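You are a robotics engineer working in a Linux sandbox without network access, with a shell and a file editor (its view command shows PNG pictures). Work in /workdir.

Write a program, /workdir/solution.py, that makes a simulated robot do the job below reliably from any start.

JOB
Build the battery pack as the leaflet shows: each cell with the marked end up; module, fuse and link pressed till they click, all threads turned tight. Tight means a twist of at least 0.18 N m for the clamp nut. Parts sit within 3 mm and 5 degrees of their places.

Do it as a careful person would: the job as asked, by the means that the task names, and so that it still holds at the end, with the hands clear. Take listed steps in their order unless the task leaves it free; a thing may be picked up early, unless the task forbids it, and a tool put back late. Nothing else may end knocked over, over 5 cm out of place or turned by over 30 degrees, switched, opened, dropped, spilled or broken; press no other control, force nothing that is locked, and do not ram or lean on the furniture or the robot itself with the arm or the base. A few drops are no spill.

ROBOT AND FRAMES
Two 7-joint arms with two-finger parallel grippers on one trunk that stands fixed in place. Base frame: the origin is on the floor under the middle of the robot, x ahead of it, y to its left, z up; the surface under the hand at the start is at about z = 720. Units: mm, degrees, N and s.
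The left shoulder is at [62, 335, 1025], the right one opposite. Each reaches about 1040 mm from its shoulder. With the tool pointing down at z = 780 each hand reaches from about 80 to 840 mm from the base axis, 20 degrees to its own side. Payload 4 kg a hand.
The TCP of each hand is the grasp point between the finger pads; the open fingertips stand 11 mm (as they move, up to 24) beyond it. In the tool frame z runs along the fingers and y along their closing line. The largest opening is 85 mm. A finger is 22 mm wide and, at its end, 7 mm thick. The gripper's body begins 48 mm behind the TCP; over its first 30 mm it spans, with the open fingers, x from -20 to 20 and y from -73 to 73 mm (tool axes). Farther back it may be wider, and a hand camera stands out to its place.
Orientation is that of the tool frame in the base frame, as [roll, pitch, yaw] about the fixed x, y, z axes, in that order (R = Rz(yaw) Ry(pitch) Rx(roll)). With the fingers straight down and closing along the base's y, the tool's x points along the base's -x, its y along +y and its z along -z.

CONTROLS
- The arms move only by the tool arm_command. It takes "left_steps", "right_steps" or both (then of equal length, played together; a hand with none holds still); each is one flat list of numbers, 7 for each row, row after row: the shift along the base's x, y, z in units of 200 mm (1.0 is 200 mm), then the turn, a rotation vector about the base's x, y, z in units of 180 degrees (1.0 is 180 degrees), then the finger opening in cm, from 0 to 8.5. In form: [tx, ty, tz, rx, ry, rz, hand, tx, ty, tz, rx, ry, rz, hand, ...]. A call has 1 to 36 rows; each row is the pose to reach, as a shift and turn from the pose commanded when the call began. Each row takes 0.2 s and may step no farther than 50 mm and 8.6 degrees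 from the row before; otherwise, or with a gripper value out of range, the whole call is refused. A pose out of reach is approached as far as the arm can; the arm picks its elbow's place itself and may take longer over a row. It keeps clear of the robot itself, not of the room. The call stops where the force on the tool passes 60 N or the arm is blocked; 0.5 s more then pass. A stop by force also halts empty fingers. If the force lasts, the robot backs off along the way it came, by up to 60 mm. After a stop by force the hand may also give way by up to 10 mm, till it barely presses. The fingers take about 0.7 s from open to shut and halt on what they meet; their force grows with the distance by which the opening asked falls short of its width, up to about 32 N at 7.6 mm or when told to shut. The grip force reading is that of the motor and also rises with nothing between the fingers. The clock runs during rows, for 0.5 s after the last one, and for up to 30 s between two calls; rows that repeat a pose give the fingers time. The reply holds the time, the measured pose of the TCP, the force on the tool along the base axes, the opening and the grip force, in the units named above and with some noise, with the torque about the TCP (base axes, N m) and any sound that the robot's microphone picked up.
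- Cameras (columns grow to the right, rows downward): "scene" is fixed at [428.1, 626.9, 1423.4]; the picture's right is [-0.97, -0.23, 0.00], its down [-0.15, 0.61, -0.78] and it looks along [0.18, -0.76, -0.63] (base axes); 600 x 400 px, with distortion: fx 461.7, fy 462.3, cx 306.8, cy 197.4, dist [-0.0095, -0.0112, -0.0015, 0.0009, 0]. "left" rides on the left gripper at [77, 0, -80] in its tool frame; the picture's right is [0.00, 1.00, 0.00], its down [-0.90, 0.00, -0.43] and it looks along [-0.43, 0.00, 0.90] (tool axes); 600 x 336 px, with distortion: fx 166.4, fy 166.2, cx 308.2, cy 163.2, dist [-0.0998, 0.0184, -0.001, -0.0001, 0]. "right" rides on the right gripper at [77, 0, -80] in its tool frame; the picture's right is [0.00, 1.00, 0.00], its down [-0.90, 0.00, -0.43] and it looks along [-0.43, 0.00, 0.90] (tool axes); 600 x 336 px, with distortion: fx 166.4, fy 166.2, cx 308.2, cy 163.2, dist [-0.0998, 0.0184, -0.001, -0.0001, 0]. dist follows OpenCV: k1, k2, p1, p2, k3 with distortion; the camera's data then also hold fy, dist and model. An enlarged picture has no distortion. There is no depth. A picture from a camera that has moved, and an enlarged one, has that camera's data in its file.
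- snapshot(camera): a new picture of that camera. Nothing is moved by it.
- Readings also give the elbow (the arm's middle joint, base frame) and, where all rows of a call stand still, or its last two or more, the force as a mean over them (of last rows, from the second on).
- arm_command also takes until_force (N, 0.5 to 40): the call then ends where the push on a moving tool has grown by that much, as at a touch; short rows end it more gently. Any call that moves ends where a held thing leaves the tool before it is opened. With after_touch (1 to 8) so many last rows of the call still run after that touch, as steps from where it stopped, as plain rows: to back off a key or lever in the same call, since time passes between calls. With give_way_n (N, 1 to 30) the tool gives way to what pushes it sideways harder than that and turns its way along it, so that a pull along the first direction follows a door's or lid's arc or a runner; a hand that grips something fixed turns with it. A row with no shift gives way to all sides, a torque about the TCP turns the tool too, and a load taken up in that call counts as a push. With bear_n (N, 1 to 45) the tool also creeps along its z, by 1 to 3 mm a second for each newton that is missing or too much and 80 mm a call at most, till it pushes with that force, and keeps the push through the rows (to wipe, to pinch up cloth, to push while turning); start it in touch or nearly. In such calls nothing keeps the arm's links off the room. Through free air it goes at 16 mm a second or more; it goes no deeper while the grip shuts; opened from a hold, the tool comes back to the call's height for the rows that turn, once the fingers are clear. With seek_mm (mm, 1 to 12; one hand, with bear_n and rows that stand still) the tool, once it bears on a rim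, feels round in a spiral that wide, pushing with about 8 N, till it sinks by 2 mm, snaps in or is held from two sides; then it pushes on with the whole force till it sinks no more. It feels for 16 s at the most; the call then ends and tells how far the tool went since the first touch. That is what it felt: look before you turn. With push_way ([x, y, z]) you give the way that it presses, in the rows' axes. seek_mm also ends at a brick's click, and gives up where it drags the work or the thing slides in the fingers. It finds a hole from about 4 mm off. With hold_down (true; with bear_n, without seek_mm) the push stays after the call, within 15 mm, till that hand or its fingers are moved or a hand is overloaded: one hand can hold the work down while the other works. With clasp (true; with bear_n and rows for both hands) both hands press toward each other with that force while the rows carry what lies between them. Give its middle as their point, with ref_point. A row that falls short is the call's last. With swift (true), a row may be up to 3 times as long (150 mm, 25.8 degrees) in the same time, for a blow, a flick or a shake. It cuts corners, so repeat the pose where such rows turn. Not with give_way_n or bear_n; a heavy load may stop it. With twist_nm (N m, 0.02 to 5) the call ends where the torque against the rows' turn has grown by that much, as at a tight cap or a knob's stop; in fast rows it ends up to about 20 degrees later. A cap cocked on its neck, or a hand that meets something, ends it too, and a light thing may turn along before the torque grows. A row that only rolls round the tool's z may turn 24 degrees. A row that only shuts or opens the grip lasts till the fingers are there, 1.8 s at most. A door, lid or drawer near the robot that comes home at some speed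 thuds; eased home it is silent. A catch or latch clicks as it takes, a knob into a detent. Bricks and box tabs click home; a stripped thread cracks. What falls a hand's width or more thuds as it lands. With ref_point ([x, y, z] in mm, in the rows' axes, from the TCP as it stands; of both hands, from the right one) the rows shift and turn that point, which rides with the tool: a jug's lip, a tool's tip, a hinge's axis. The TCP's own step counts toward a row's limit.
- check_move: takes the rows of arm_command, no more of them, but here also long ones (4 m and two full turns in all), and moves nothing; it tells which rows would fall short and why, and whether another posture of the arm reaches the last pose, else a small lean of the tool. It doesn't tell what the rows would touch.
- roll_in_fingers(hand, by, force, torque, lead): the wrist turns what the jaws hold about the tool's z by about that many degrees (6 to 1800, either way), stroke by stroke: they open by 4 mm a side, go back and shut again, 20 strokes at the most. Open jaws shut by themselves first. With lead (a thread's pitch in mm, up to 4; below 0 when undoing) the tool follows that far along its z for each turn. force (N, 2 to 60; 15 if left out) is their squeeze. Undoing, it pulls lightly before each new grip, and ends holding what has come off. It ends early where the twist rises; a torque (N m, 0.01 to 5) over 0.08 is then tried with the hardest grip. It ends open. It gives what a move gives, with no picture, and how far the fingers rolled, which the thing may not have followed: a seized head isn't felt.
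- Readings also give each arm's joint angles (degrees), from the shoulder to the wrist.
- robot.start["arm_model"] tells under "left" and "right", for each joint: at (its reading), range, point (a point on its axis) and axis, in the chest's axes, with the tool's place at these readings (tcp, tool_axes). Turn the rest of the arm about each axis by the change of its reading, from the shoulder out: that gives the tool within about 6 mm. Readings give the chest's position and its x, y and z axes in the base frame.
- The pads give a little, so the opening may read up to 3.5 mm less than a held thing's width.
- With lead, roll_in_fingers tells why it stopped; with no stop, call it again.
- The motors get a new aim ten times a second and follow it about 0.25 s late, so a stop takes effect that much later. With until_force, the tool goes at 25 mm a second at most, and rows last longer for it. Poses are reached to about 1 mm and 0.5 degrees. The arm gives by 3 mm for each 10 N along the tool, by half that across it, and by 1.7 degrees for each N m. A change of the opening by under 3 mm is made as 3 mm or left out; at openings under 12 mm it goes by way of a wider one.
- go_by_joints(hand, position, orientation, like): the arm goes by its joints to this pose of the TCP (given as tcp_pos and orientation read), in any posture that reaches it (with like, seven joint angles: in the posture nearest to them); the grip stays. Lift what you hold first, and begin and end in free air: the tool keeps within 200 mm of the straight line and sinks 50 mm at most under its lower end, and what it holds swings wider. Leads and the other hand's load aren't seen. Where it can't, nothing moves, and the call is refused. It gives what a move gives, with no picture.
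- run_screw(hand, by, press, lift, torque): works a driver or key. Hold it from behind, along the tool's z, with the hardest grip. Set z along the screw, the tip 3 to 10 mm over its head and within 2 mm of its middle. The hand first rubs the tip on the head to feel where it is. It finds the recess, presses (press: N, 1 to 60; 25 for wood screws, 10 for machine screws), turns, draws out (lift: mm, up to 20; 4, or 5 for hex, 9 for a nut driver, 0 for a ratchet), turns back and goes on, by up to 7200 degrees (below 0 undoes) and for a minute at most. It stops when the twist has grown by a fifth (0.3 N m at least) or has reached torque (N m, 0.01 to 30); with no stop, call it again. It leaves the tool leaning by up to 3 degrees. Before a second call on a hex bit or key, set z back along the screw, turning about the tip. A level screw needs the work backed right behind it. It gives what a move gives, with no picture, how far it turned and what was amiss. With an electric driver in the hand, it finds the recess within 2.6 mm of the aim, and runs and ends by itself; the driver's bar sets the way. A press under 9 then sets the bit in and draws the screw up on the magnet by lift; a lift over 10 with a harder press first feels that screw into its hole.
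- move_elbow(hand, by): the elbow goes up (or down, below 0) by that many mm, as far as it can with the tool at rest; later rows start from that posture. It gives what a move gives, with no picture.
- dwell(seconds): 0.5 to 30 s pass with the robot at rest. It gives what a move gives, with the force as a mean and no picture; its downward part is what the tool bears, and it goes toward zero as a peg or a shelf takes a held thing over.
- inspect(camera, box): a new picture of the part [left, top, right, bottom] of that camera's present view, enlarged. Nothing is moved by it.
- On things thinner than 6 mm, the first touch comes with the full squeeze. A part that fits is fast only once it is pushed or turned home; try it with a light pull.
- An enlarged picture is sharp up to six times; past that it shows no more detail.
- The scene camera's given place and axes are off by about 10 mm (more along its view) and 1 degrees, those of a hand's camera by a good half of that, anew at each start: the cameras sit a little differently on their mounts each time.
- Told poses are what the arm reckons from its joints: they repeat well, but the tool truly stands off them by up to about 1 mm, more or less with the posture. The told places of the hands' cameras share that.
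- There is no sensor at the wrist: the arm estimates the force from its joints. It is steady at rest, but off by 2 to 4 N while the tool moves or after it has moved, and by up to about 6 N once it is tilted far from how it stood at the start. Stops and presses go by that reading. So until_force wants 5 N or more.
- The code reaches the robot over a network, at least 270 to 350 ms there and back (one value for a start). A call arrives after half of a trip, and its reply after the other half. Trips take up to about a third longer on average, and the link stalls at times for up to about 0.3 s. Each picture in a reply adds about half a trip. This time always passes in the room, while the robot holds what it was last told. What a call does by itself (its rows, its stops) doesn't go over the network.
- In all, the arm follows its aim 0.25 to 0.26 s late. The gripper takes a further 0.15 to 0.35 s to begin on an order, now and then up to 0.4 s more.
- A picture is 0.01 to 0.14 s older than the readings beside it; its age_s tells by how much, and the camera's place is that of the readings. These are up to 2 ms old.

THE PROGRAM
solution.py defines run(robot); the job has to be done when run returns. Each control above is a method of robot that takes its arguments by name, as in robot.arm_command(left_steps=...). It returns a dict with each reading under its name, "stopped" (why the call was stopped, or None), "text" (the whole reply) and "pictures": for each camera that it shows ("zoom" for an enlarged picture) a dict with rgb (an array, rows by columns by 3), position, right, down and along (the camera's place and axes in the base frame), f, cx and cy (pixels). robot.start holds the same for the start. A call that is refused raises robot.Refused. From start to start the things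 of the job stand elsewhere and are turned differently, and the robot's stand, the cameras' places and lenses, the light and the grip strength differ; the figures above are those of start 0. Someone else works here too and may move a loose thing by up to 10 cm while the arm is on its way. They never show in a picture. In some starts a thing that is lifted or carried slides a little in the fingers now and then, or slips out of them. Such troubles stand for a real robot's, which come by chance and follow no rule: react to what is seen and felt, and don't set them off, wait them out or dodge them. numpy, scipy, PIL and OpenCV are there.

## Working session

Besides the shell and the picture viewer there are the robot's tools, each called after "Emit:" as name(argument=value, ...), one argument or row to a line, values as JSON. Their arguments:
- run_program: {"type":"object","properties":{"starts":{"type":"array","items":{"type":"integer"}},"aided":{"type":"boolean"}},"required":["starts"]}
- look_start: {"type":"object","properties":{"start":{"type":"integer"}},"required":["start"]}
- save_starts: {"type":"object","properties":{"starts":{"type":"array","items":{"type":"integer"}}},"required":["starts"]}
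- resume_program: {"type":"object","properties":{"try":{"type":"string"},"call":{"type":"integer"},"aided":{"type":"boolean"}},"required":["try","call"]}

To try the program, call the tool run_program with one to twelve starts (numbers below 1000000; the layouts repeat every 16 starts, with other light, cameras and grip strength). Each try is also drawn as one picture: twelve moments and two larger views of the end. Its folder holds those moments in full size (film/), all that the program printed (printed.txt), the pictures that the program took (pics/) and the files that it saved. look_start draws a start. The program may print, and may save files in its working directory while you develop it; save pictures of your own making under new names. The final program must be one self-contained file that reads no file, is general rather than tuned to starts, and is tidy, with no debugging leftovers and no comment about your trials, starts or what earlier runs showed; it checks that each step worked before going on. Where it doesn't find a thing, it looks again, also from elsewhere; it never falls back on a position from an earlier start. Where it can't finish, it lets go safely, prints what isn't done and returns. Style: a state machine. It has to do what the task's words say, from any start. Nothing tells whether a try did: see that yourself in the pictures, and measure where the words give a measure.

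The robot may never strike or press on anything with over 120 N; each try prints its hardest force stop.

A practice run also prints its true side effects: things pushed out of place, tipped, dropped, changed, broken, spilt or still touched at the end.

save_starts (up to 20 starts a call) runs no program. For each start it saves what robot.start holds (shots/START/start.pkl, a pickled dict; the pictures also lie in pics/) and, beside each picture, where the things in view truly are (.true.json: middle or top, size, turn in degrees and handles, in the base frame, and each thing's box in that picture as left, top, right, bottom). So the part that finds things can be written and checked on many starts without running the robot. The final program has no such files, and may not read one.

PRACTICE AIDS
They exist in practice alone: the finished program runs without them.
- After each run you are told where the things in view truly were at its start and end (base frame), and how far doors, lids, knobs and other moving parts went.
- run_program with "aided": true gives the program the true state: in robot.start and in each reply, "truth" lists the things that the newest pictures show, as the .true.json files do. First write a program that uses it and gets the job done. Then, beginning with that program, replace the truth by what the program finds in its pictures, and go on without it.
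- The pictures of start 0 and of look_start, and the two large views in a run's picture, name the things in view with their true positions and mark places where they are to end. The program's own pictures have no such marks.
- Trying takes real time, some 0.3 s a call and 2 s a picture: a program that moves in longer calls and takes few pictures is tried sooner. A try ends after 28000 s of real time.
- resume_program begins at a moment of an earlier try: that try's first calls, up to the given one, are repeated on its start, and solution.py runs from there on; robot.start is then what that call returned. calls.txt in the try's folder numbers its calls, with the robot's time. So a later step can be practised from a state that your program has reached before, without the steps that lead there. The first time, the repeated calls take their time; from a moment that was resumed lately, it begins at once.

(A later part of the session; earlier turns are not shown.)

Emit:
run_program(
  starts=[800,801,802,803,804,805,806,807,808,809,810,811],
)

```text
start 800: the program ran to its end; ended at 4048 s after 1952 calls; force stops 0; side effects: none; picture: runs/056_start800/film.png
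truly, at the start (base frame, mm): pack cradle middle [727.0, -99.0, 765.0], turned -95.0 degrees; pack cell middle [618.0, 236.0, 752.0], turned 120.0 degrees; pack cell middle [771.0, 178.0, 752.0], turned -130.0 degrees; pack cell middle [546.0, 215.0, 752.0], turned -146.0 degrees; pack cell middle [715.0, 173.0, 758.0], turned -90.0 degrees; pack cell middle [613.0, 99.0, 752.0], turned 98.0 degrees; pack cell middle [715.0, 127.0, 758.0], turned -90.0 degrees; pack cell middle [588.0, 153.0, 752.0], turned -79.0 degrees; pack cell middle [772.0, 80.0, 752.0], turned 18.0 degrees; cell clamp middle [635.0, -100.0, 726.0], turned -90.0 degrees; contact strip middle [593.0, -80.0, 733.0], turned 90.0 degrees; clamp nut middle [545.0, -262.0, 727.0], turned -126.0 degrees; clamp nut middle [649.0, -423.0, 727.0], turned -107.0 degrees; guard module middle [774.0, -475.0, 729.0], turned 175.0 degrees; pack fuse middle [648.0, -316.0, 724.0], turned 73.0 degrees; arming link middle [579.0, -448.0, 726.0], turned 50.0 degrees
truly, at the end (base frame, mm): pack cradle middle [607.0, -79.0, 765.0], turned -89.0 degrees; pack cell middle [628.0, -115.0, 764.0], turned -147.0 degrees; pack cell middle [628.0, -163.0, 764.0], turned -50.0 degrees; pack cell middle [626.0, -43.0, 764.0], turned 153.0 degrees; pack cell middle [627.0, -67.0, 764.0], turned -56.0 degrees; pack cell middle [626.0, 5.0, 764.0], turned 174.0 degrees; pack cell middle [626.0, -19.0, 764.0], turned -57.0 degrees; pack cell middle [627.0, -91.0, 764.0], turned -139.0 degrees; pack cell middle [628.0, -139.0, 764.0], turned -53.0 degrees; cell clamp middle [627.0, -79.0, 793.0], turned -89.0 degrees; contact strip middle [626.0, -79.0, 805.0], turned 91.0 degrees; clamp nut middle [625.0, 28.0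, 810.0], turned 38.0 degrees; clamp nut middle [629.0, -186.0, 810.0], turned -105.0 degrees; guard module middle [579.0, -20.0, 742.0], turned -89.0 degrees; pack fuse middle [599.0, -90.0, 742.0], turned 91.0 degrees; arming link middle [579.0, -448.0, 726.0], turned 50.0 degrees
Setback in fetch: the fuse is not where it was
Setback in fetch: the fuse is not where it was
Setback in fetch: the fingers met something beside the fuse
Setback in drag: the fingertips came down on something
Setback in fetch: the fingers met something beside the fuse
Setback in fetch: the fingers met something beside the fuse
Setback in fetch: the fuse is not where it was
Setback in fetch: the fuse is not where it was
Not done: fuse, link

start 801: the program ran to its end; ended at 1586 s after 618 calls; force stops 0; side effects: none; picture: runs/056_start801/film.png
truly, at the start (base frame, mm): pack cradle middle [697.0, -71.0, 765.0], turned -88.0 degrees; pack cell middle [526.0, 252.0, 752.0], turned 63.0 degrees; pack cell middle [719.0, 263.0, 752.0], turned 41.0 degrees; pack cell middle [494.0, 183.0, 752.0], turned 112.0 degrees; pack cell middle [665.0, 223.0, 758.0], turned -90.0 degrees; pack cell middle [538.0, 159.0, 752.0], turned 21.0 degrees; pack cell middle [665.0, 177.0, 758.0], turned -90.0 degrees; pack cell middle [542.0, -205.0, 752.0], turned -18.0 degrees; pack cell middle [715.0, 158.0, 752.0], turned 10.0 degrees; cell clamp middle [585.0, -50.0, 726.0], turned -90.0 degrees; contact strip middle [542.0, 14.0, 738.0], turned 105.0 degrees; clamp nut middle [722.0, -289.0, 727.0], turned 66.0 degrees; clamp nut middle [496.0, -230.0, 727.0], turned -17.0 degrees; guard module middle [587.0, -384.0, 729.0], turned 176.0 degrees; pack fuse middle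 [598.0, -206.0, 724.0], turned -23.0 degrees; arming link middle [491.0, -164.0, 726.0], turned 31.0 degrees
truly, at the end (base frame, mm): pack cradle middle [669.0, -42.0, 765.0], turned -89.0 degrees; pack cell middle [688.0, -6.0, 764.0], turned 134.0 degrees; pack cell middle [689.0, -78.0, 764.0], turned 60.0 degrees; pack cell middle [690.0, -102.0, 764.0], turned -10.0 degrees; pack cell middle [688.0, 18.0, 764.0], turned 135.0 degrees; pack cell middle [689.0, -54.0, 764.0], turned -43.0 degrees; pack cell middle [688.0, -30.0, 764.0], turned 129.0 degrees; pack cell middle [687.0, 42.0, 764.0], turned -72.0 degrees; pack cell middle [690.0, -126.0, 764.0], turned 168.0 degrees; cell clamp middle [688.0, -42.0, 793.0], turned -89.0 degrees; contact strip middle [688.0, -42.0, 805.0], turned 91.0 degrees; clamp nut middle [687.0, 66.0, 810.0], turned -105.0 degrees; clamp nut middle [690.0, -148.0, 810.0], turned 49.0 degrees; guard module middle [641.0, 18.0, 742.0], turned -88.0 degrees; pack fuse middle [642.0, -54.0, 749.0], turned 91.0 degrees; arming link middle [643.0, -117.0, 750.0], turned 91.0 degrees
The battery pack is built.

start 802: the program ran to its end; ended at 2083 s after 932 calls; force stops 0; side effects: none; picture: runs/056_start802/film.png
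truly, at the start (base frame, mm): pack cradle middle [740.0, 0.0, 765.0], turned -90.0 degrees; pack cell middle [635.0, 364.0, 752.0], turned 20.0 degrees; pack cell middle [775.0, 344.0, 752.0], turned 59.0 degrees; pack cell middle [561.0, 203.0, 752.0], turned 141.0 degrees; pack cell middle [715.0, 273.0, 758.0], turned -90.0 degrees; pack cell middle [603.0, 262.0, 752.0], turned -129.0 degrees; pack cell middle [715.0, 227.0, 758.0], turned -90.0 degrees; pack cell middle [568.0, 160.0, 752.0], turned 141.0 degrees; pack cell middle [773.0, 165.0, 752.0], turned -95.0 degrees; cell clamp middle [650.0, -5.0, 726.0], turned -95.0 degrees; contact strip middle [547.0, 7.0, 738.0], turned -86.0 degrees; clamp nut middle [626.0, -210.0, 727.0], turned -107.0 degrees; clamp nut middle [533.0, -215.0, 727.0], turned 153.0 degrees; guard module middle [628.0, -338.0, 729.0], turned -96.0 degrees; pack fuse middle [702.0, -377.0, 724.0], turned -12.0 degrees; arming link middle [765.0, -219.0, 726.0], turned 128.0 degrees
truly, at the end (base frame, mm): pack cradle middle [520.0, -248.0, 759.0], turned -156.0 degrees; pack cell middle [463.0, -269.0, 738.0], turned -160.0 degrees; pack cell middle [485.0, -259.0, 739.0], turned 150.0 degrees; pack cell middle [551.0, -230.0, 740.0], turned -145.0 degrees; pack cell middle [573.0, -220.0, 740.0], turned 14.0 degrees; pack cell middle [507.0, -249.0, 739.0], turned -164.0 degrees; pack cell middle [529.0, -240.0, 740.0], turned -152.0 degrees; pack cell middle [595.0, -210.0, 741.0], turned 61.0 degrees; pack cell middle [441.0, -279.0, 738.0], turned 12.0 degrees; cell clamp middle [529.0, -271.0, 735.0], turned -156.0 degrees; contact strip middle [534.0, -282.0, 733.0], turned -156.0 degrees; clamp nut middle [439.0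, -329.0, 730.0], turned 32.0 degrees; clamp nut middle [634.0, -242.0, 734.0], turned -114.0 degrees; guard module middle [578.0, -249.0, 756.0], turned -156.0 degrees; pack fuse middle [702.0, -377.0, 724.0], turned -12.0 degrees; arming link middle [772.0, -219.0, 726.0], turned 136.0 degrees
Setback in press: the guard module has not clearly gone into its socket
Setback in insert: the cradle is not where it was
Setback in insert: the cradle is not where it was
Setback in insert: the cradle is not where it was
Setback in set_down: the guard module came down on something
Setback in set_down: the guard module came down on something
Setback in survey: the cradle was not seen
Setback in survey: the cradle was not seen
Setback in survey: the cradle was not seen
Setback in survey: the cradle was not seen
Setback in survey: the cradle was not seen
Setback in survey: the cradle was not seen
Setback in survey: the cradle was not seen
Setback in survey: the cradle was not seen
Setback in survey: the cradle was not seen
Setback in survey: the cradle was not seen
Not done: guard module, fuse, link

start 803: the program ran to its end; ended at 1740 s after 624 calls; force stops 0; side effects: none; picture: runs/056_start803/film.png
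truly, at the start (base frame, mm): pack cradle middle [667.0, -119.0, 765.0], turned -94.0 degrees; pack cell middle [515.0, 191.0, 752.0], turned 98.0 degrees; pack cell middle [720.0, 233.0, 752.0], turned 165.0 degrees; pack cell middle [615.0, 173.0, 758.0], turned -90.0 degrees; pack cell middle [665.0, 173.0, 758.0], turned -90.0 degrees; pack cell middle [560.0, 204.0, 752.0], turned -67.0 degrees; pack cell middle [665.0, 127.0, 758.0], turned -90.0 degrees; pack cell middle [599.0, 39.0, 752.0], turned 169.0 degrees; pack cell middle [729.0, 66.0, 752.0], turned -22.0 degrees; cell clamp middle [585.0, -100.0, 726.0], turned -90.0 degrees; contact strip middle [514.0, -54.0, 738.0], turned 77.0 degrees; clamp nut middle [538.0, -366.0, 727.0], turned 120.0 degrees; clamp nut middle [732.0, -376.0, 727.0], turned 13.0 degrees; guard module middle [517.0, -296.0, 729.0], turned -166.0 degrees; pack fuse middle [580.0, -299.0, 724.0], turned 38.0 degrees; arming link middle [715.0, -488.0, 726.0], turned 43.0 degrees
truly, at the end (base frame, mm): pack cradle middle [629.0, -106.0, 765.0], turned -95.0 degrees; pack cell middle [653.0, -71.0, 764.0], turned -163.0 degrees; pack cell middle [641.0, -191.0, 764.0], turned 172.0 degrees; pack cell middle [644.0, -167.0, 764.0], turned -157.0 degrees; pack cell middle [650.0, -95.0, 764.0], turned -110.0 degrees; pack cell middle [646.0, -143.0, 764.0], turned 165.0 degrees; pack cell middle [655.0, -47.0, 764.0], turned -54.0 degrees; pack cell middle [657.0, -24.0, 764.0], turned 176.0 degrees; pack cell middle [648.0, -119.0, 764.0], turned -60.0 degrees; cell clamp middle [649.0, -107.0, 793.0], turned -95.0 degrees; contact strip middle [648.0, -107.0, 805.0], turned -95.0 degrees; clamp nut middle [639.0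, -214.0, 810.0], turned -73.0 degrees; clamp nut middle [659.0, -1.0, 810.0], turned 171.0 degrees; guard module middle [608.0, -44.0, 742.0], turned -96.0 degrees; pack fuse middle [601.0, -115.0, 749.0], turned 85.0 degrees; arming link middle [596.0, -178.0, 750.0], turned 84.0 degrees
The battery pack is built.

start 804: the program ran to its end; ended at 3208 s after 1639 calls; force stops 0; side effects: none; picture: runs/056_start804/film.png
truly, at the start (base frame, mm): pack cradle middle [745.0, -1.0, 765.0], turned -91.0 degrees; pack cell middle [540.0, 303.0, 752.0], turned 74.0 degrees; pack cell middle [771.0, 337.0, 752.0], turned -174.0 degrees; pack cell middle [585.0, 274.0, 752.0], turned -71.0 degrees; pack cell middle [710.0, 276.0, 758.0], turned -89.0 degrees; pack cell middle [549.0, 175.0, 752.0], turned 116.0 degrees; pack cell middle [711.0, 230.0, 758.0], turned -89.0 degrees; pack cell middle [608.0, 182.0, 752.0], turned 132.0 degrees; pack cell middle [774.0, 187.0, 752.0], turned -109.0 degrees; cell clamp middle [638.0, -4.0, 726.0], turned -89.0 degrees; contact strip middle [579.0, -6.0, 738.0], turned -111.0 degrees; clamp nut middle [592.0, -296.0, 727.0], turned 87.0 degrees; clamp nut middle [608.0, -234.0, 727.0], turned 50.0 degrees; guard module middle [735.0, -429.0, 729.0], turned -82.0 degrees; pack fuse middle [551.0, -205.0, 724.0], turned 128.0 degrees; arming link middle [701.0, -427.0, 726.0], turned 91.0 degrees
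truly, at the end (base frame, mm): pack cradle middle [678.0, 4.0, 765.0], turned -91.0 degrees; pack cell middle [696.0, -57.0, 764.0], turned 163.0 degrees; pack cell middle [697.0, -32.0, 764.0], turned -97.0 degrees; pack cell middle [698.0, -8.0, 764.0], turned -132.0 degrees; pack cell middle [699.0, 63.0, 764.0], turned 134.0 degrees; pack cell middle [700.0, 87.0, 764.0], turned 99.0 degrees; pack cell middle [698.0, 16.0, 764.0], turned 133.0 degrees; pack cell middle [699.0, 40.0, 764.0], turned 84.0 degrees; pack cell middle [696.0, -80.0, 764.0], turned -165.0 degrees; cell clamp middle [698.0, 4.0, 793.0], turned -91.0 degrees; contact strip middle [697.0, 2.0, 806.0], turned 89.0 degrees; clamp nut middle [695.0, -104.0, 811.0], turned -98.0 degrees; clamp nut middle [760.0, 88.0, 727.0], turned -9.0 degrees; guard module middle [735.0, -429.0, 729.0], turned -82.0 degrees; pack fuse middle [551.0, -205.0, 724.0], turned 128.0 degrees; arming link middle [701.0, -427.0, 726.0], turned 91.0 degrees
Setback in check_seat: the left nut is not in its seat
Setback in choose: no way was found to bring the left nut to its seat
Setback in choose: no way was found to bring the left nut to its seat
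Setback in examine: the nut is not where it was
Setback in choose: no way was found to bring the left nut to its seat
Setback in examine: the nut is not where it was
Setback in examine: the nut is not where it was
Setback in examine: the nut is not where it was
Setback in check_seat: the left nut is not in its seat
Setback in examine: the nut is not where it was
Setback in examine: the nut is not where it was
Not done: right nut, left nut, guard module, fuse, link

start 805: the program ran to its end; ended at 2483 s after 1070 calls; force stops 0; side effects: none; picture: runs/056_start805/film.png
truly, at the start (base frame, mm): pack cradle middle [730.0, -120.0, 765.0], turned -92.0 degrees; pack cell middle [610.0, 246.0, 752.0], turned -156.0 degrees; pack cell middle [772.0, 192.0, 752.0], turned -142.0 degrees; pack cell middle [542.0, 169.0, 752.0], turned 173.0 degrees; pack cell middle [715.0, 173.0, 758.0], turned -90.0 degrees; pack cell middle [597.0, 120.0, 752.0], turned -107.0 degrees; pack cell middle [715.0, 127.0, 758.0], turned -90.0 degrees; pack cell middle [554.0, 113.0, 752.0], turned 100.0 degrees; pack cell middle [776.0, 41.0, 752.0], turned 161.0 degrees; cell clamp middle [635.0, -100.0, 726.0], turned -90.0 degrees; contact strip middle [594.0, -105.0, 738.0], turned 79.0 degrees; clamp nut middle [666.0, -376.0, 727.0], turned -127.0 degrees; clamp nut middle [511.0, -99.0, 727.0], turned -130.0 degrees; guard module middle [539.0, -393.0, 729.0], turned -80.0 degrees; pack fuse middle [596.0, -314.0, 724.0], turned 71.0 degrees; arming link middle [633.0, -261.0, 726.0], turned 109.0 degrees
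truly, at the end (base frame, mm): pack cradle middle [645.0, -73.0, 765.0], turned -90.0 degrees; pack cell middle [665.0, -110.0, 764.0], turned 125.0 degrees; pack cell middle [664.0, -158.0, 764.0], turned -16.0 degrees; pack cell middle [665.0, -134.0, 764.0], turned 117.0 degrees; pack cell middle [665.0, -62.0, 764.0], turned -59.0 degrees; pack cell middle [665.0, -38.0, 764.0], turned -135.0 degrees; pack cell middle [665.0, -14.0, 764.0], turned -57.0 degrees; pack cell middle [665.0, 10.0, 764.0], turned 77.0 degrees; pack cell middle [665.0, -86.0, 764.0], turned 161.0 degrees; cell clamp middle [664.0, -74.0, 793.0], turned -90.0 degrees; contact strip middle [665.0, -74.0, 805.0], turned -90.0 degrees; clamp nut middle [666.0, 33.0, 810.0], turned 109.0 degrees; clamp nut middle [664.0, -181.0, 810.0], turned -167.0 degrees; guard module middle [618.0, -13.0, 742.0], turned -90.0 degrees; pack fuse middle [618.0, -85.0, 749.0], turned 90.0 degrees; arming link middle [617.0, -148.0, 750.0], turned 89.0 degrees
Setback in insert: the fuse has slid too far in the fingers
Setback in insert: the fuse has slid too far in the fingers
Setback in insert: the link has slid too far in the fingers
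Setback in insert: the link has slid too far in the fingers
The battery pack is built.

start 806: the program ran to its end; ended at 2264 s after 980 calls; force stops 0; side effects: none; picture: runs/056_start806/film.png
truly, at the start (base frame, mm): pack cradle middle [731.0, 85.0, 765.0], turned -89.0 degrees; pack cell middle [559.0, 329.0, 752.0], turned -148.0 degrees; pack cell middle [776.0, 438.0, 752.0], turned -122.0 degrees; pack cell middle [581.0, 420.0, 752.0], turned -151.0 degrees; pack cell middle [711.0, 353.0, 758.0], turned -91.0 degrees; pack cell middle [602.0, 317.0, 752.0], turned 117.0 degrees; pack cell middle [710.0, 307.0, 758.0], turned -91.0 degrees; pack cell middle [547.0, 258.0, 752.0], turned 81.0 degrees; pack cell middle [778.0, 245.0, 752.0], turned -109.0 degrees; cell clamp middle [635.0, 100.0, 726.0], turned -90.0 degrees; contact strip middle [569.0, 113.0, 734.0], turned -116.0 degrees; clamp nut middle [759.0, -270.0, 727.0], turned 168.0 degrees; clamp nut middle [642.0, -124.0, 727.0], turned 84.0 degrees; guard module middle [616.0, -57.0, 729.0], turned 38.0 degrees; pack fuse middle [554.0, -58.0, 724.0], turned -21.0 degrees; arming link middle [594.0, -194.0, 726.0], turned 25.0 degrees
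truly, at the end (base frame, mm): pack cradle middle [662.0, 98.0, 765.0], turned -93.0 degrees; pack cell middle [683.0, 133.0, 764.0], turned -78.0 degrees; pack cell middle [680.0, 61.0, 764.0], turned -1.0 degrees; pack cell middle [682.0, 85.0, 764.0], turned -92.0 degrees; pack cell middle [683.0, 109.0, 764.0], turned 145.0 degrees; pack cell middle [680.0, 37.0, 764.0], turned 158.0 degrees; pack cell middle [685.0, 157.0, 764.0], turned -148.0 degrees; pack cell middle [686.0, 181.0, 764.0], turned -128.0 degrees; pack cell middle [678.0, 13.0, 764.0], turned -29.0 degrees; cell clamp middle [682.0, 97.0, 793.0], turned -93.0 degrees; contact strip middle [682.0, 96.0, 805.0], turned 88.0 degrees; clamp nut middle [687.0, 204.0, 810.0], turned -30.0 degrees; clamp nut middle [677.0, -10.0, 810.0], turned -155.0 degrees; guard module middle [638.0, 159.0, 742.0], turned -93.0 degrees; pack fuse middle [635.0, 87.0, 749.0], turned 87.0 degrees; arming link middle [632.0, 24.0, 750.0], turned 87.0 degrees
Setback in press: the guard module has not clearly gone into its socket
Setback in insert: the guard module has slid too far in the fingers
Setback in press: the guard module has not clearly gone into its socket
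Setback in insert: the guard module has slid too far in the fingers
Setback in fetch: the fuse is not where it was
The battery pack is built.

start 807: the program ran to its end; ended at 1603 s after 606 calls; force stops 0; side effects: none; picture: runs/056_start807/film.png
truly, at the start (base frame, mm): pack cradle middle [744.0, -9.0, 765.0], turned -94.0 degrees; pack cell middle [596.0, 329.0, 752.0], turned 41.0 degrees; pack cell middle [770.0, 339.0, 752.0], turned -51.0 degrees; pack cell middle [563.0, 245.0, 752.0], turned -36.0 degrees; pack cell middle [714.0, 275.0, 758.0], turned -87.0 degrees; pack cell middle [666.0, 226.0, 758.0], turned -87.0 degrees; pack cell middle [716.0, 229.0, 758.0], turned -87.0 degrees; pack cell middle [604.0, 199.0, 752.0], turned 72.0 degrees; pack cell middle [779.0, 168.0, 752.0], turned 29.0 degrees; cell clamp middle [659.0, -32.0, 726.0], turned -90.0 degrees; contact strip middle [570.0, 32.0, 739.0], turned -73.0 degrees; clamp nut middle [646.0, -351.0, 727.0], turned 134.0 degrees; clamp nut middle [623.0, -259.0, 727.0], turned 149.0 degrees; guard module middle [622.0, -197.0, 729.0], turned 3.0 degrees; pack fuse middle [553.0, -219.0, 724.0], turned -42.0 degrees; arming link middle [597.0, -120.0, 726.0], turned 55.0 degrees
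truly, at the end (base frame, mm): pack cradle middle [687.0, 22.0, 765.0], turned -94.0 degrees; pack cell middle [703.0, -39.0, 764.0], turned -52.0 degrees; pack cell middle [705.0, -15.0, 764.0], turned 143.0 degrees; pack cell middle [710.0, 57.0, 764.0], turned 84.0 degrees; pack cell middle [712.0, 81.0, 764.0], turned 153.0 degrees; pack cell middle [707.0, 9.0, 764.0], turned -129.0 degrees; pack cell middle [708.0, 33.0, 764.0], turned -74.0 degrees; pack cell middle [713.0, 105.0, 764.0], turned 132.0 degrees; pack cell middle [701.0, -63.0, 764.0], turned 0.0 degrees; cell clamp middle [707.0, 20.0, 793.0], turned -94.0 degrees; contact strip middle [707.0, 20.0, 805.0], turned -94.0 degrees; clamp nut middle [715.0, 128.0, 810.0], turned 68.0 degrees; clamp nut middle [700.0, -86.0, 810.0], turned 106.0 degrees; guard module middle [665.0, 84.0, 742.0], turned -94.0 degrees; pack fuse middle [660.0, 12.0, 749.0], turned 86.0 degrees; arming link middle [655.0, -51.0, 750.0], turned 86.0 degrees
The battery pack is built.

start 808: the program ran to its end; ended at 1779 s after 730 calls; force stops 0; side effects: none; picture: runs/056_start808/film.png
truly, at the start (base frame, mm): pack cradle middle [731.0, -66.0, 765.0], turned -94.0 degrees; pack cell middle [532.0, 197.0, 752.0], turned -81.0 degrees; pack cell middle [786.0, 285.0, 752.0], turned -58.0 degrees; pack cell middle [606.0, 108.0, 752.0], turned -164.0 degrees; pack cell middle [715.0, 223.0, 758.0], turned -90.0 degrees; pack cell middle [559.0, 121.0, 752.0], turned -33.0 degrees; pack cell middle [715.0, 177.0, 758.0], turned -90.0 degrees; pack cell middle [598.0, 200.0, 752.0], turned 78.0 degrees; pack cell middle [778.0, 84.0, 752.0], turned -69.0 degrees; cell clamp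 middle [635.0, -50.0, 726.0], turned -90.0 degrees; contact strip middle [544.0, -245.0, 728.0], turned -81.0 degrees; clamp nut middle [517.0, 4.0, 727.0], turned -50.0 degrees; clamp nut middle [660.0, -365.0, 727.0], turned 93.0 degrees; guard module middle [771.0, -323.0, 729.0], turned -164.0 degrees; pack fuse middle [651.0, -239.0, 724.0], turned -102.0 degrees; arming link middle [723.0, -428.0, 726.0], turned -166.0 degrees
truly, at the end (base frame, mm): pack cradle middle [658.0, -42.0, 765.0], turned -95.0 degrees; pack cell middle [673.0, -103.0, 764.0], turned 166.0 degrees; pack cell middle [675.0, -79.0, 764.0], turned 172.0 degrees; pack cell middle [686.0, 40.0, 764.0], turned -92.0 degrees; pack cell middle [679.0, -32.0, 764.0], turned -50.0 degrees; pack cell middle [677.0, -56.0, 764.0], turned -69.0 degrees; pack cell middle [683.0, 16.0, 764.0], turned -64.0 degrees; pack cell middle [681.0, -8.0, 764.0], turned 163.0 degrees; pack cell middle [671.0, -127.0, 764.0], turned 122.0 degrees; cell clamp middle [678.0, -43.0, 793.0], turned -95.0 degrees; contact strip middle [678.0, -43.0, 805.0], turned 85.0 degrees; clamp nut middle [669.0, -150.0, 810.0], turned -118.0 degrees; clamp nut middle [688.0, 63.0, 810.0], turned 108.0 degrees; guard module middle [637.0, 20.0, 742.0], turned -96.0 degrees; pack fuse middle [630.0, -51.0, 749.0], turned 85.0 degrees; arming link middle [625.0, -114.0, 750.0], turned 86.0 degrees
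Setback in fetch: the fingers shut to 0 mm, not to 25 mm
The battery pack is built.

start 809: the program ran to its end; ended at 2228 s after 939 calls; force stops 0; side effects: none; picture: runs/056_start809/film.png
truly, at the start (base frame, mm): pack cradle middle [690.0, -19.0, 765.0], turned -95.0 degrees; pack cell middle [506.0, 336.0, 752.0], turned -53.0 degrees; pack cell middle [704.0, 365.0, 752.0], turned 160.0 degrees; pack cell middle [491.0, 243.0, 752.0], turned -175.0 degrees; pack cell middle [665.0, 273.0, 758.0], turned -90.0 degrees; pack cell middle [615.0, 227.0, 758.0], turned -90.0 degrees; pack cell middle [665.0, 227.0, 758.0], turned -90.0 degrees; pack cell middle [530.0, 180.0, 752.0], turned 128.0 degrees; pack cell middle [675.0, 143.0, 752.0], turned 54.0 degrees; cell clamp middle [597.0, 15.0, 726.0], turned -92.0 degrees; contact strip middle [501.0, -39.0, 737.0], turned -82.0 degrees; clamp nut middle [614.0, -183.0, 727.0], turned 79.0 degrees; clamp nut middle [544.0, -283.0, 727.0], turned -96.0 degrees; guard module middle [708.0, -376.0, 729.0], turned -153.0 degrees; pack fuse middle [600.0, -257.0, 724.0], turned 46.0 degrees; arming link middle [725.0, -188.0, 726.0], turned 154.0 degrees
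truly, at the end (base frame, mm): pack cradle middle [672.0, -10.0, 765.0], turned -96.0 degrees; pack cell middle [682.0, -95.0, 764.0], turned 121.0 degrees; pack cell middle [687.0, -48.0, 764.0], turned -84.0 degrees; pack cell middle [695.0, 24.0, 764.0], turned 57.0 degrees; pack cell middle [698.0, 48.0, 764.0], turned 128.0 degrees; pack cell middle [690.0, -24.0, 764.0], turned 176.0 degrees; pack cell middle [693.0, 0.0, 764.0], turned 135.0 degrees; pack cell middle [685.0, -72.0, 764.0], turned 62.0 degrees; pack cell middle [700.0, 72.0, 764.0], turned 42.0 degrees; cell clamp middle [691.0, -12.0, 793.0], turned -96.0 degrees; contact strip middle [691.0, -12.0, 805.0], turned -96.0 degrees; clamp nut middle [680.0, -118.0, 810.0], turned 40.0 degrees; clamp nut middle [703.0, 95.0, 810.0], turned -29.0 degrees; guard module middle [651.0, 53.0, 742.0], turned -96.0 degrees; pack fuse middle [643.0, -19.0, 749.0], turned -96.0 degrees; arming link middle [637.0, -81.0, 750.0], turned 83.0 degrees
Setback in fetch: the left arm was held up: stopped in row 6 (left hand): the held thing left the tool; the commanded pose is now the measured one
Setback in insert: the right arm was held up: stopped in row 14 (right hand): the held thing left the tool; the commanded pose is now the measured one
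The battery pack is built.

start 810: the program ran to its end; ended at 2035 s after 779 calls; force stops 0; side effects: none; picture: runs/056_start810/film.png
truly, at the start (base frame, mm): pack cradle middle [733.0, 40.0, 765.0], turned -94.0 degrees; pack cell middle [575.0, 354.0, 752.0], turned 25.0 degrees; pack cell middle [743.0, 394.0, 752.0], turned 56.0 degrees; pack cell middle [618.0, 324.0, 752.0], turned 49.0 degrees; pack cell middle [715.0, 323.0, 758.0], turned -90.0 degrees; pack cell middle [588.0, 224.0, 752.0], turned 161.0 degrees; pack cell middle [715.0, 277.0, 758.0], turned -90.0 degrees; pack cell middle [633.0, 171.0, 752.0], turned -65.0 degrees; pack cell middle [772.0, 256.0, 752.0], turned -163.0 degrees; cell clamp middle [631.0, -1.0, 726.0], turned 82.0 degrees; contact strip middle [619.0, -7.0, 738.0], turned -100.0 degrees; clamp nut middle [671.0, -200.0, 727.0], turned 85.0 degrees; clamp nut middle [776.0, -230.0, 727.0], turned -102.0 degrees; guard module middle [527.0, -162.0, 729.0], turned 60.0 degrees; pack fuse middle [620.0, -161.0, 724.0], turned -129.0 degrees; arming link middle [631.0, -304.0, 726.0], turned 171.0 degrees
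truly, at the end (base frame, mm): pack cradle middle [671.0, 30.0, 765.0], turned -95.0 degrees; pack cell middle [689.0, 16.0, 764.0], turned 114.0 degrees; pack cell middle [687.0, -8.0, 764.0], turned 31.0 degrees; pack cell middle [698.0, 112.0, 764.0], turned -88.0 degrees; pack cell middle [691.0, 40.0, 764.0], turned 133.0 degrees; pack cell middle [693.0, 64.0, 764.0], turned -128.0 degrees; pack cell middle [696.0, 88.0, 764.0], turned -153.0 degrees; pack cell middle [686.0, -32.0, 764.0], turned 8.0 degrees; pack cell middle [684.0, -56.0, 764.0], turned -126.0 degrees; cell clamp middle [691.0, 28.0, 793.0], turned 85.0 degrees; contact strip middle [691.0, 28.0, 805.0], turned -95.0 degrees; clamp nut middle [682.0, -79.0, 810.0], turned 21.0 degrees; clamp nut middle [699.0, 135.0, 810.0], turned 156.0 degrees; guard module middle [649.0, 91.0, 742.0], turned -95.0 degrees; pack fuse middle [643.0, 20.0, 749.0], turned 85.0 degrees; arming link middle [638.0, -43.0, 750.0], turned 85.0 degrees
The battery pack is built.

start 811: the program ran to its end; ended at 5153 s after 2600 calls; force stops 0; side effects: none; picture: runs/056_start811/film.png
truly, at the start (base frame, mm): pack cradle middle [684.0, -115.0, 765.0], turned -91.0 degrees; pack cell middle [492.0, 239.0, 752.0], turned 3.0 degrees; pack cell middle [714.0, 145.0, 752.0], turned 162.0 degrees; pack cell middle [503.0, 158.0, 752.0], turned -17.0 degrees; pack cell middle [665.0, 173.0, 758.0], turned -90.0 degrees; pack cell middle [541.0, 129.0, 752.0], turned 161.0 degrees; pack cell middle [665.0, 127.0, 758.0], turned -90.0 degrees; pack cell middle [585.0, 18.0, 752.0], turned -48.0 degrees; pack cell middle [710.0, 49.0, 752.0], turned -95.0 degrees; cell clamp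 middle [593.0, -156.0, 726.0], turned -82.0 degrees; contact strip middle [544.0, -134.0, 734.0], turned -86.0 degrees; clamp nut middle [494.0, -429.0, 727.0], turned -172.0 degrees; clamp nut middle [514.0, 29.0, 727.0], turned -13.0 degrees; guard module middle [478.0, -268.0, 729.0], turned -78.0 degrees; pack fuse middle [585.0, -385.0, 724.0], turned 52.0 degrees; arming link middle [595.0, -448.0, 726.0], turned -29.0 degrees
truly, at the end (base frame, mm): pack cradle middle [616.0, -83.0, 765.0], turned -102.0 degrees; pack cell middle [628.0, -122.0, 764.0], turned -75.0 degrees; pack cell middle [618.0, -169.0, 764.0], turned 4.0 degrees; pack cell middle [623.0, -146.0, 764.0], turned -135.0 degrees; pack cell middle [638.0, -75.0, 764.0], turned -22.0 degrees; pack cell middle [643.0, -52.0, 764.0], turned 105.0 degrees; pack cell middle [648.0, -28.0, 764.0], turned -57.0 degrees; pack cell middle [653.0, -5.0, 764.0], turned -60.0 degrees; pack cell middle [633.0, -99.0, 764.0], turned -122.0 degrees; cell clamp middle [635.0, -87.0, 793.0], turned -102.0 degrees; contact strip middle [635.0, -87.0, 805.0], turned -102.0 degrees; clamp nut middle [658.0, 18.0, 810.0], turned 6.0 degrees; clamp nut middle [613.0, -192.0, 810.0], turned 17.0 degrees; guard module middle [602.0, -19.0, 742.0], turned -103.0 degrees; pack fuse middle [587.0, -89.0, 749.0], turned 78.0 degrees; arming link middle [592.0, -154.0, 744.0], turned 78.0 degrees
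Setback in fetch: the fuse is not where it was
Setback in drag: the fingertips came down on something
Setback in fetch: the fingers met something beside the fuse
Setback in drag: the fingertips came down on something
Setback in set_down: the fuse came down on something
Setback in set_down: the fuse came down on something
Setback in set_down: the fuse came down on something
Setback in set_down: the fuse came down on something
Setback in set_down: the fuse came down on something
Setback in fetch: the link is not where it was
Setback in drag: the fingertips came down on something
Setback in drag: the fingertips came down on something
Setback in drag: the fingertips came down on something
Setback in drag: the fingertips came down on something
Setback in drag: the fingertips came down on something
Not done: link
```

```bash
cd /workdir && ls runs/056_start802 && ls runs/056_start802/pics | wc -l && head -c 1500 runs/056_start802/calls.txt && cat runs/056_start802/printed.txt
```

```text
calls.txt
film
film.png
pics
printed.txt
solution.py
400
1 1.6 s go_by_joints
2 3.4 s go_by_joints
3 3.8 s check_move
4 6.6 s arm_command
5 6.9 s check_move
6 9.7 s arm_command
7 10.1 s inspect
8 10.6 s check_move
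9 13.6 s arm_command
10 13.9 s inspect
11 14.4 s check_move
12 16.6 s arm_command
13 16.9 s inspect
14 17.5 s check_move
15 19.8 s arm_command
16 20.1 s inspect
17 20.8 s check_move
18 22.6 s arm_command
19 23.0 s inspect
20 23.4 s inspect
21 23.9 s inspect
22 24.4 s check_move
23 27.4 s arm_command
24 27.7 s inspect
25 28.2 s inspect
26 28.7 s inspect
27 29.1 s check_move
28 31.9 s arm_command
29 32.3 s inspect
30 32.8 s inspect
31 33.3 s inspect
32 33.8 s check_move
33 36.8 s arm_command
34 37.1 s inspect
35 37.6 s inspect
36 38.1 s inspect
37 38.6 s check_move
38 42.0 s arm_command
39 42.4 s inspect
40 42.8 s inspect
41 43.3 s inspect
42 48.9 s check_move
43 51.7 s arm_command
44 52.0 s inspect
45 52.5 s check_move
46 55.2 s arm_command
47 55.6 s inspect
48 56.1 s check_move
49 61.5 s arm_command
50 61.8 s check_move
51 64.8 s arm_command
52 65.2 s inspect
53 65.6 s check_move
54 68.7 s arm_command
55 69.0 s inspect
56 69.5 s check_move
57 71.7 s arm_command
58 72.0 s inspect
59 72.5 s check_move
60 74.8 s arm_command
61 75.1 s inspect
62 75.6 s inspect
63 76.1 s inspect
64 76.5 s check_move
65 79.6 s arm_command
66 79.9 s inspect
67 80.4 s inspect
68 80.8 s inspect
69 81.3 s check_move
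70 84.1 s arm_command
71 84.4 s inspect
72 84.9 s inspect
73 85.5 s inspect
74 86.0 s check_move
75 89.0 s arm_command
76 89.3 s inspeSetback in press: the guard module has not clearly gone into its socket
Setback in insert: the cradle is not where it was
Setback in insert: the cradle is not where it was
Setback in insert: the cradle is not where it was
Setback in set_down: the guard module came down on something
Setback in set_down: the guard module came down on something
Setback in survey: the cradle was not seen
Setback in survey: the cradle was not seen
Setback in survey: the cradle was not seen
Setback in survey: the cradle was not seen
Setback in survey: the cradle was not seen
Setback in survey: the cradle was not seen
Setback in survey: the cradle was not seen
Setback in survey: the cradle was not seen
Setback in survey: the cradle was not seen
Setback in survey: the cradle was not seen
Not done: guard module, fuse, link
```

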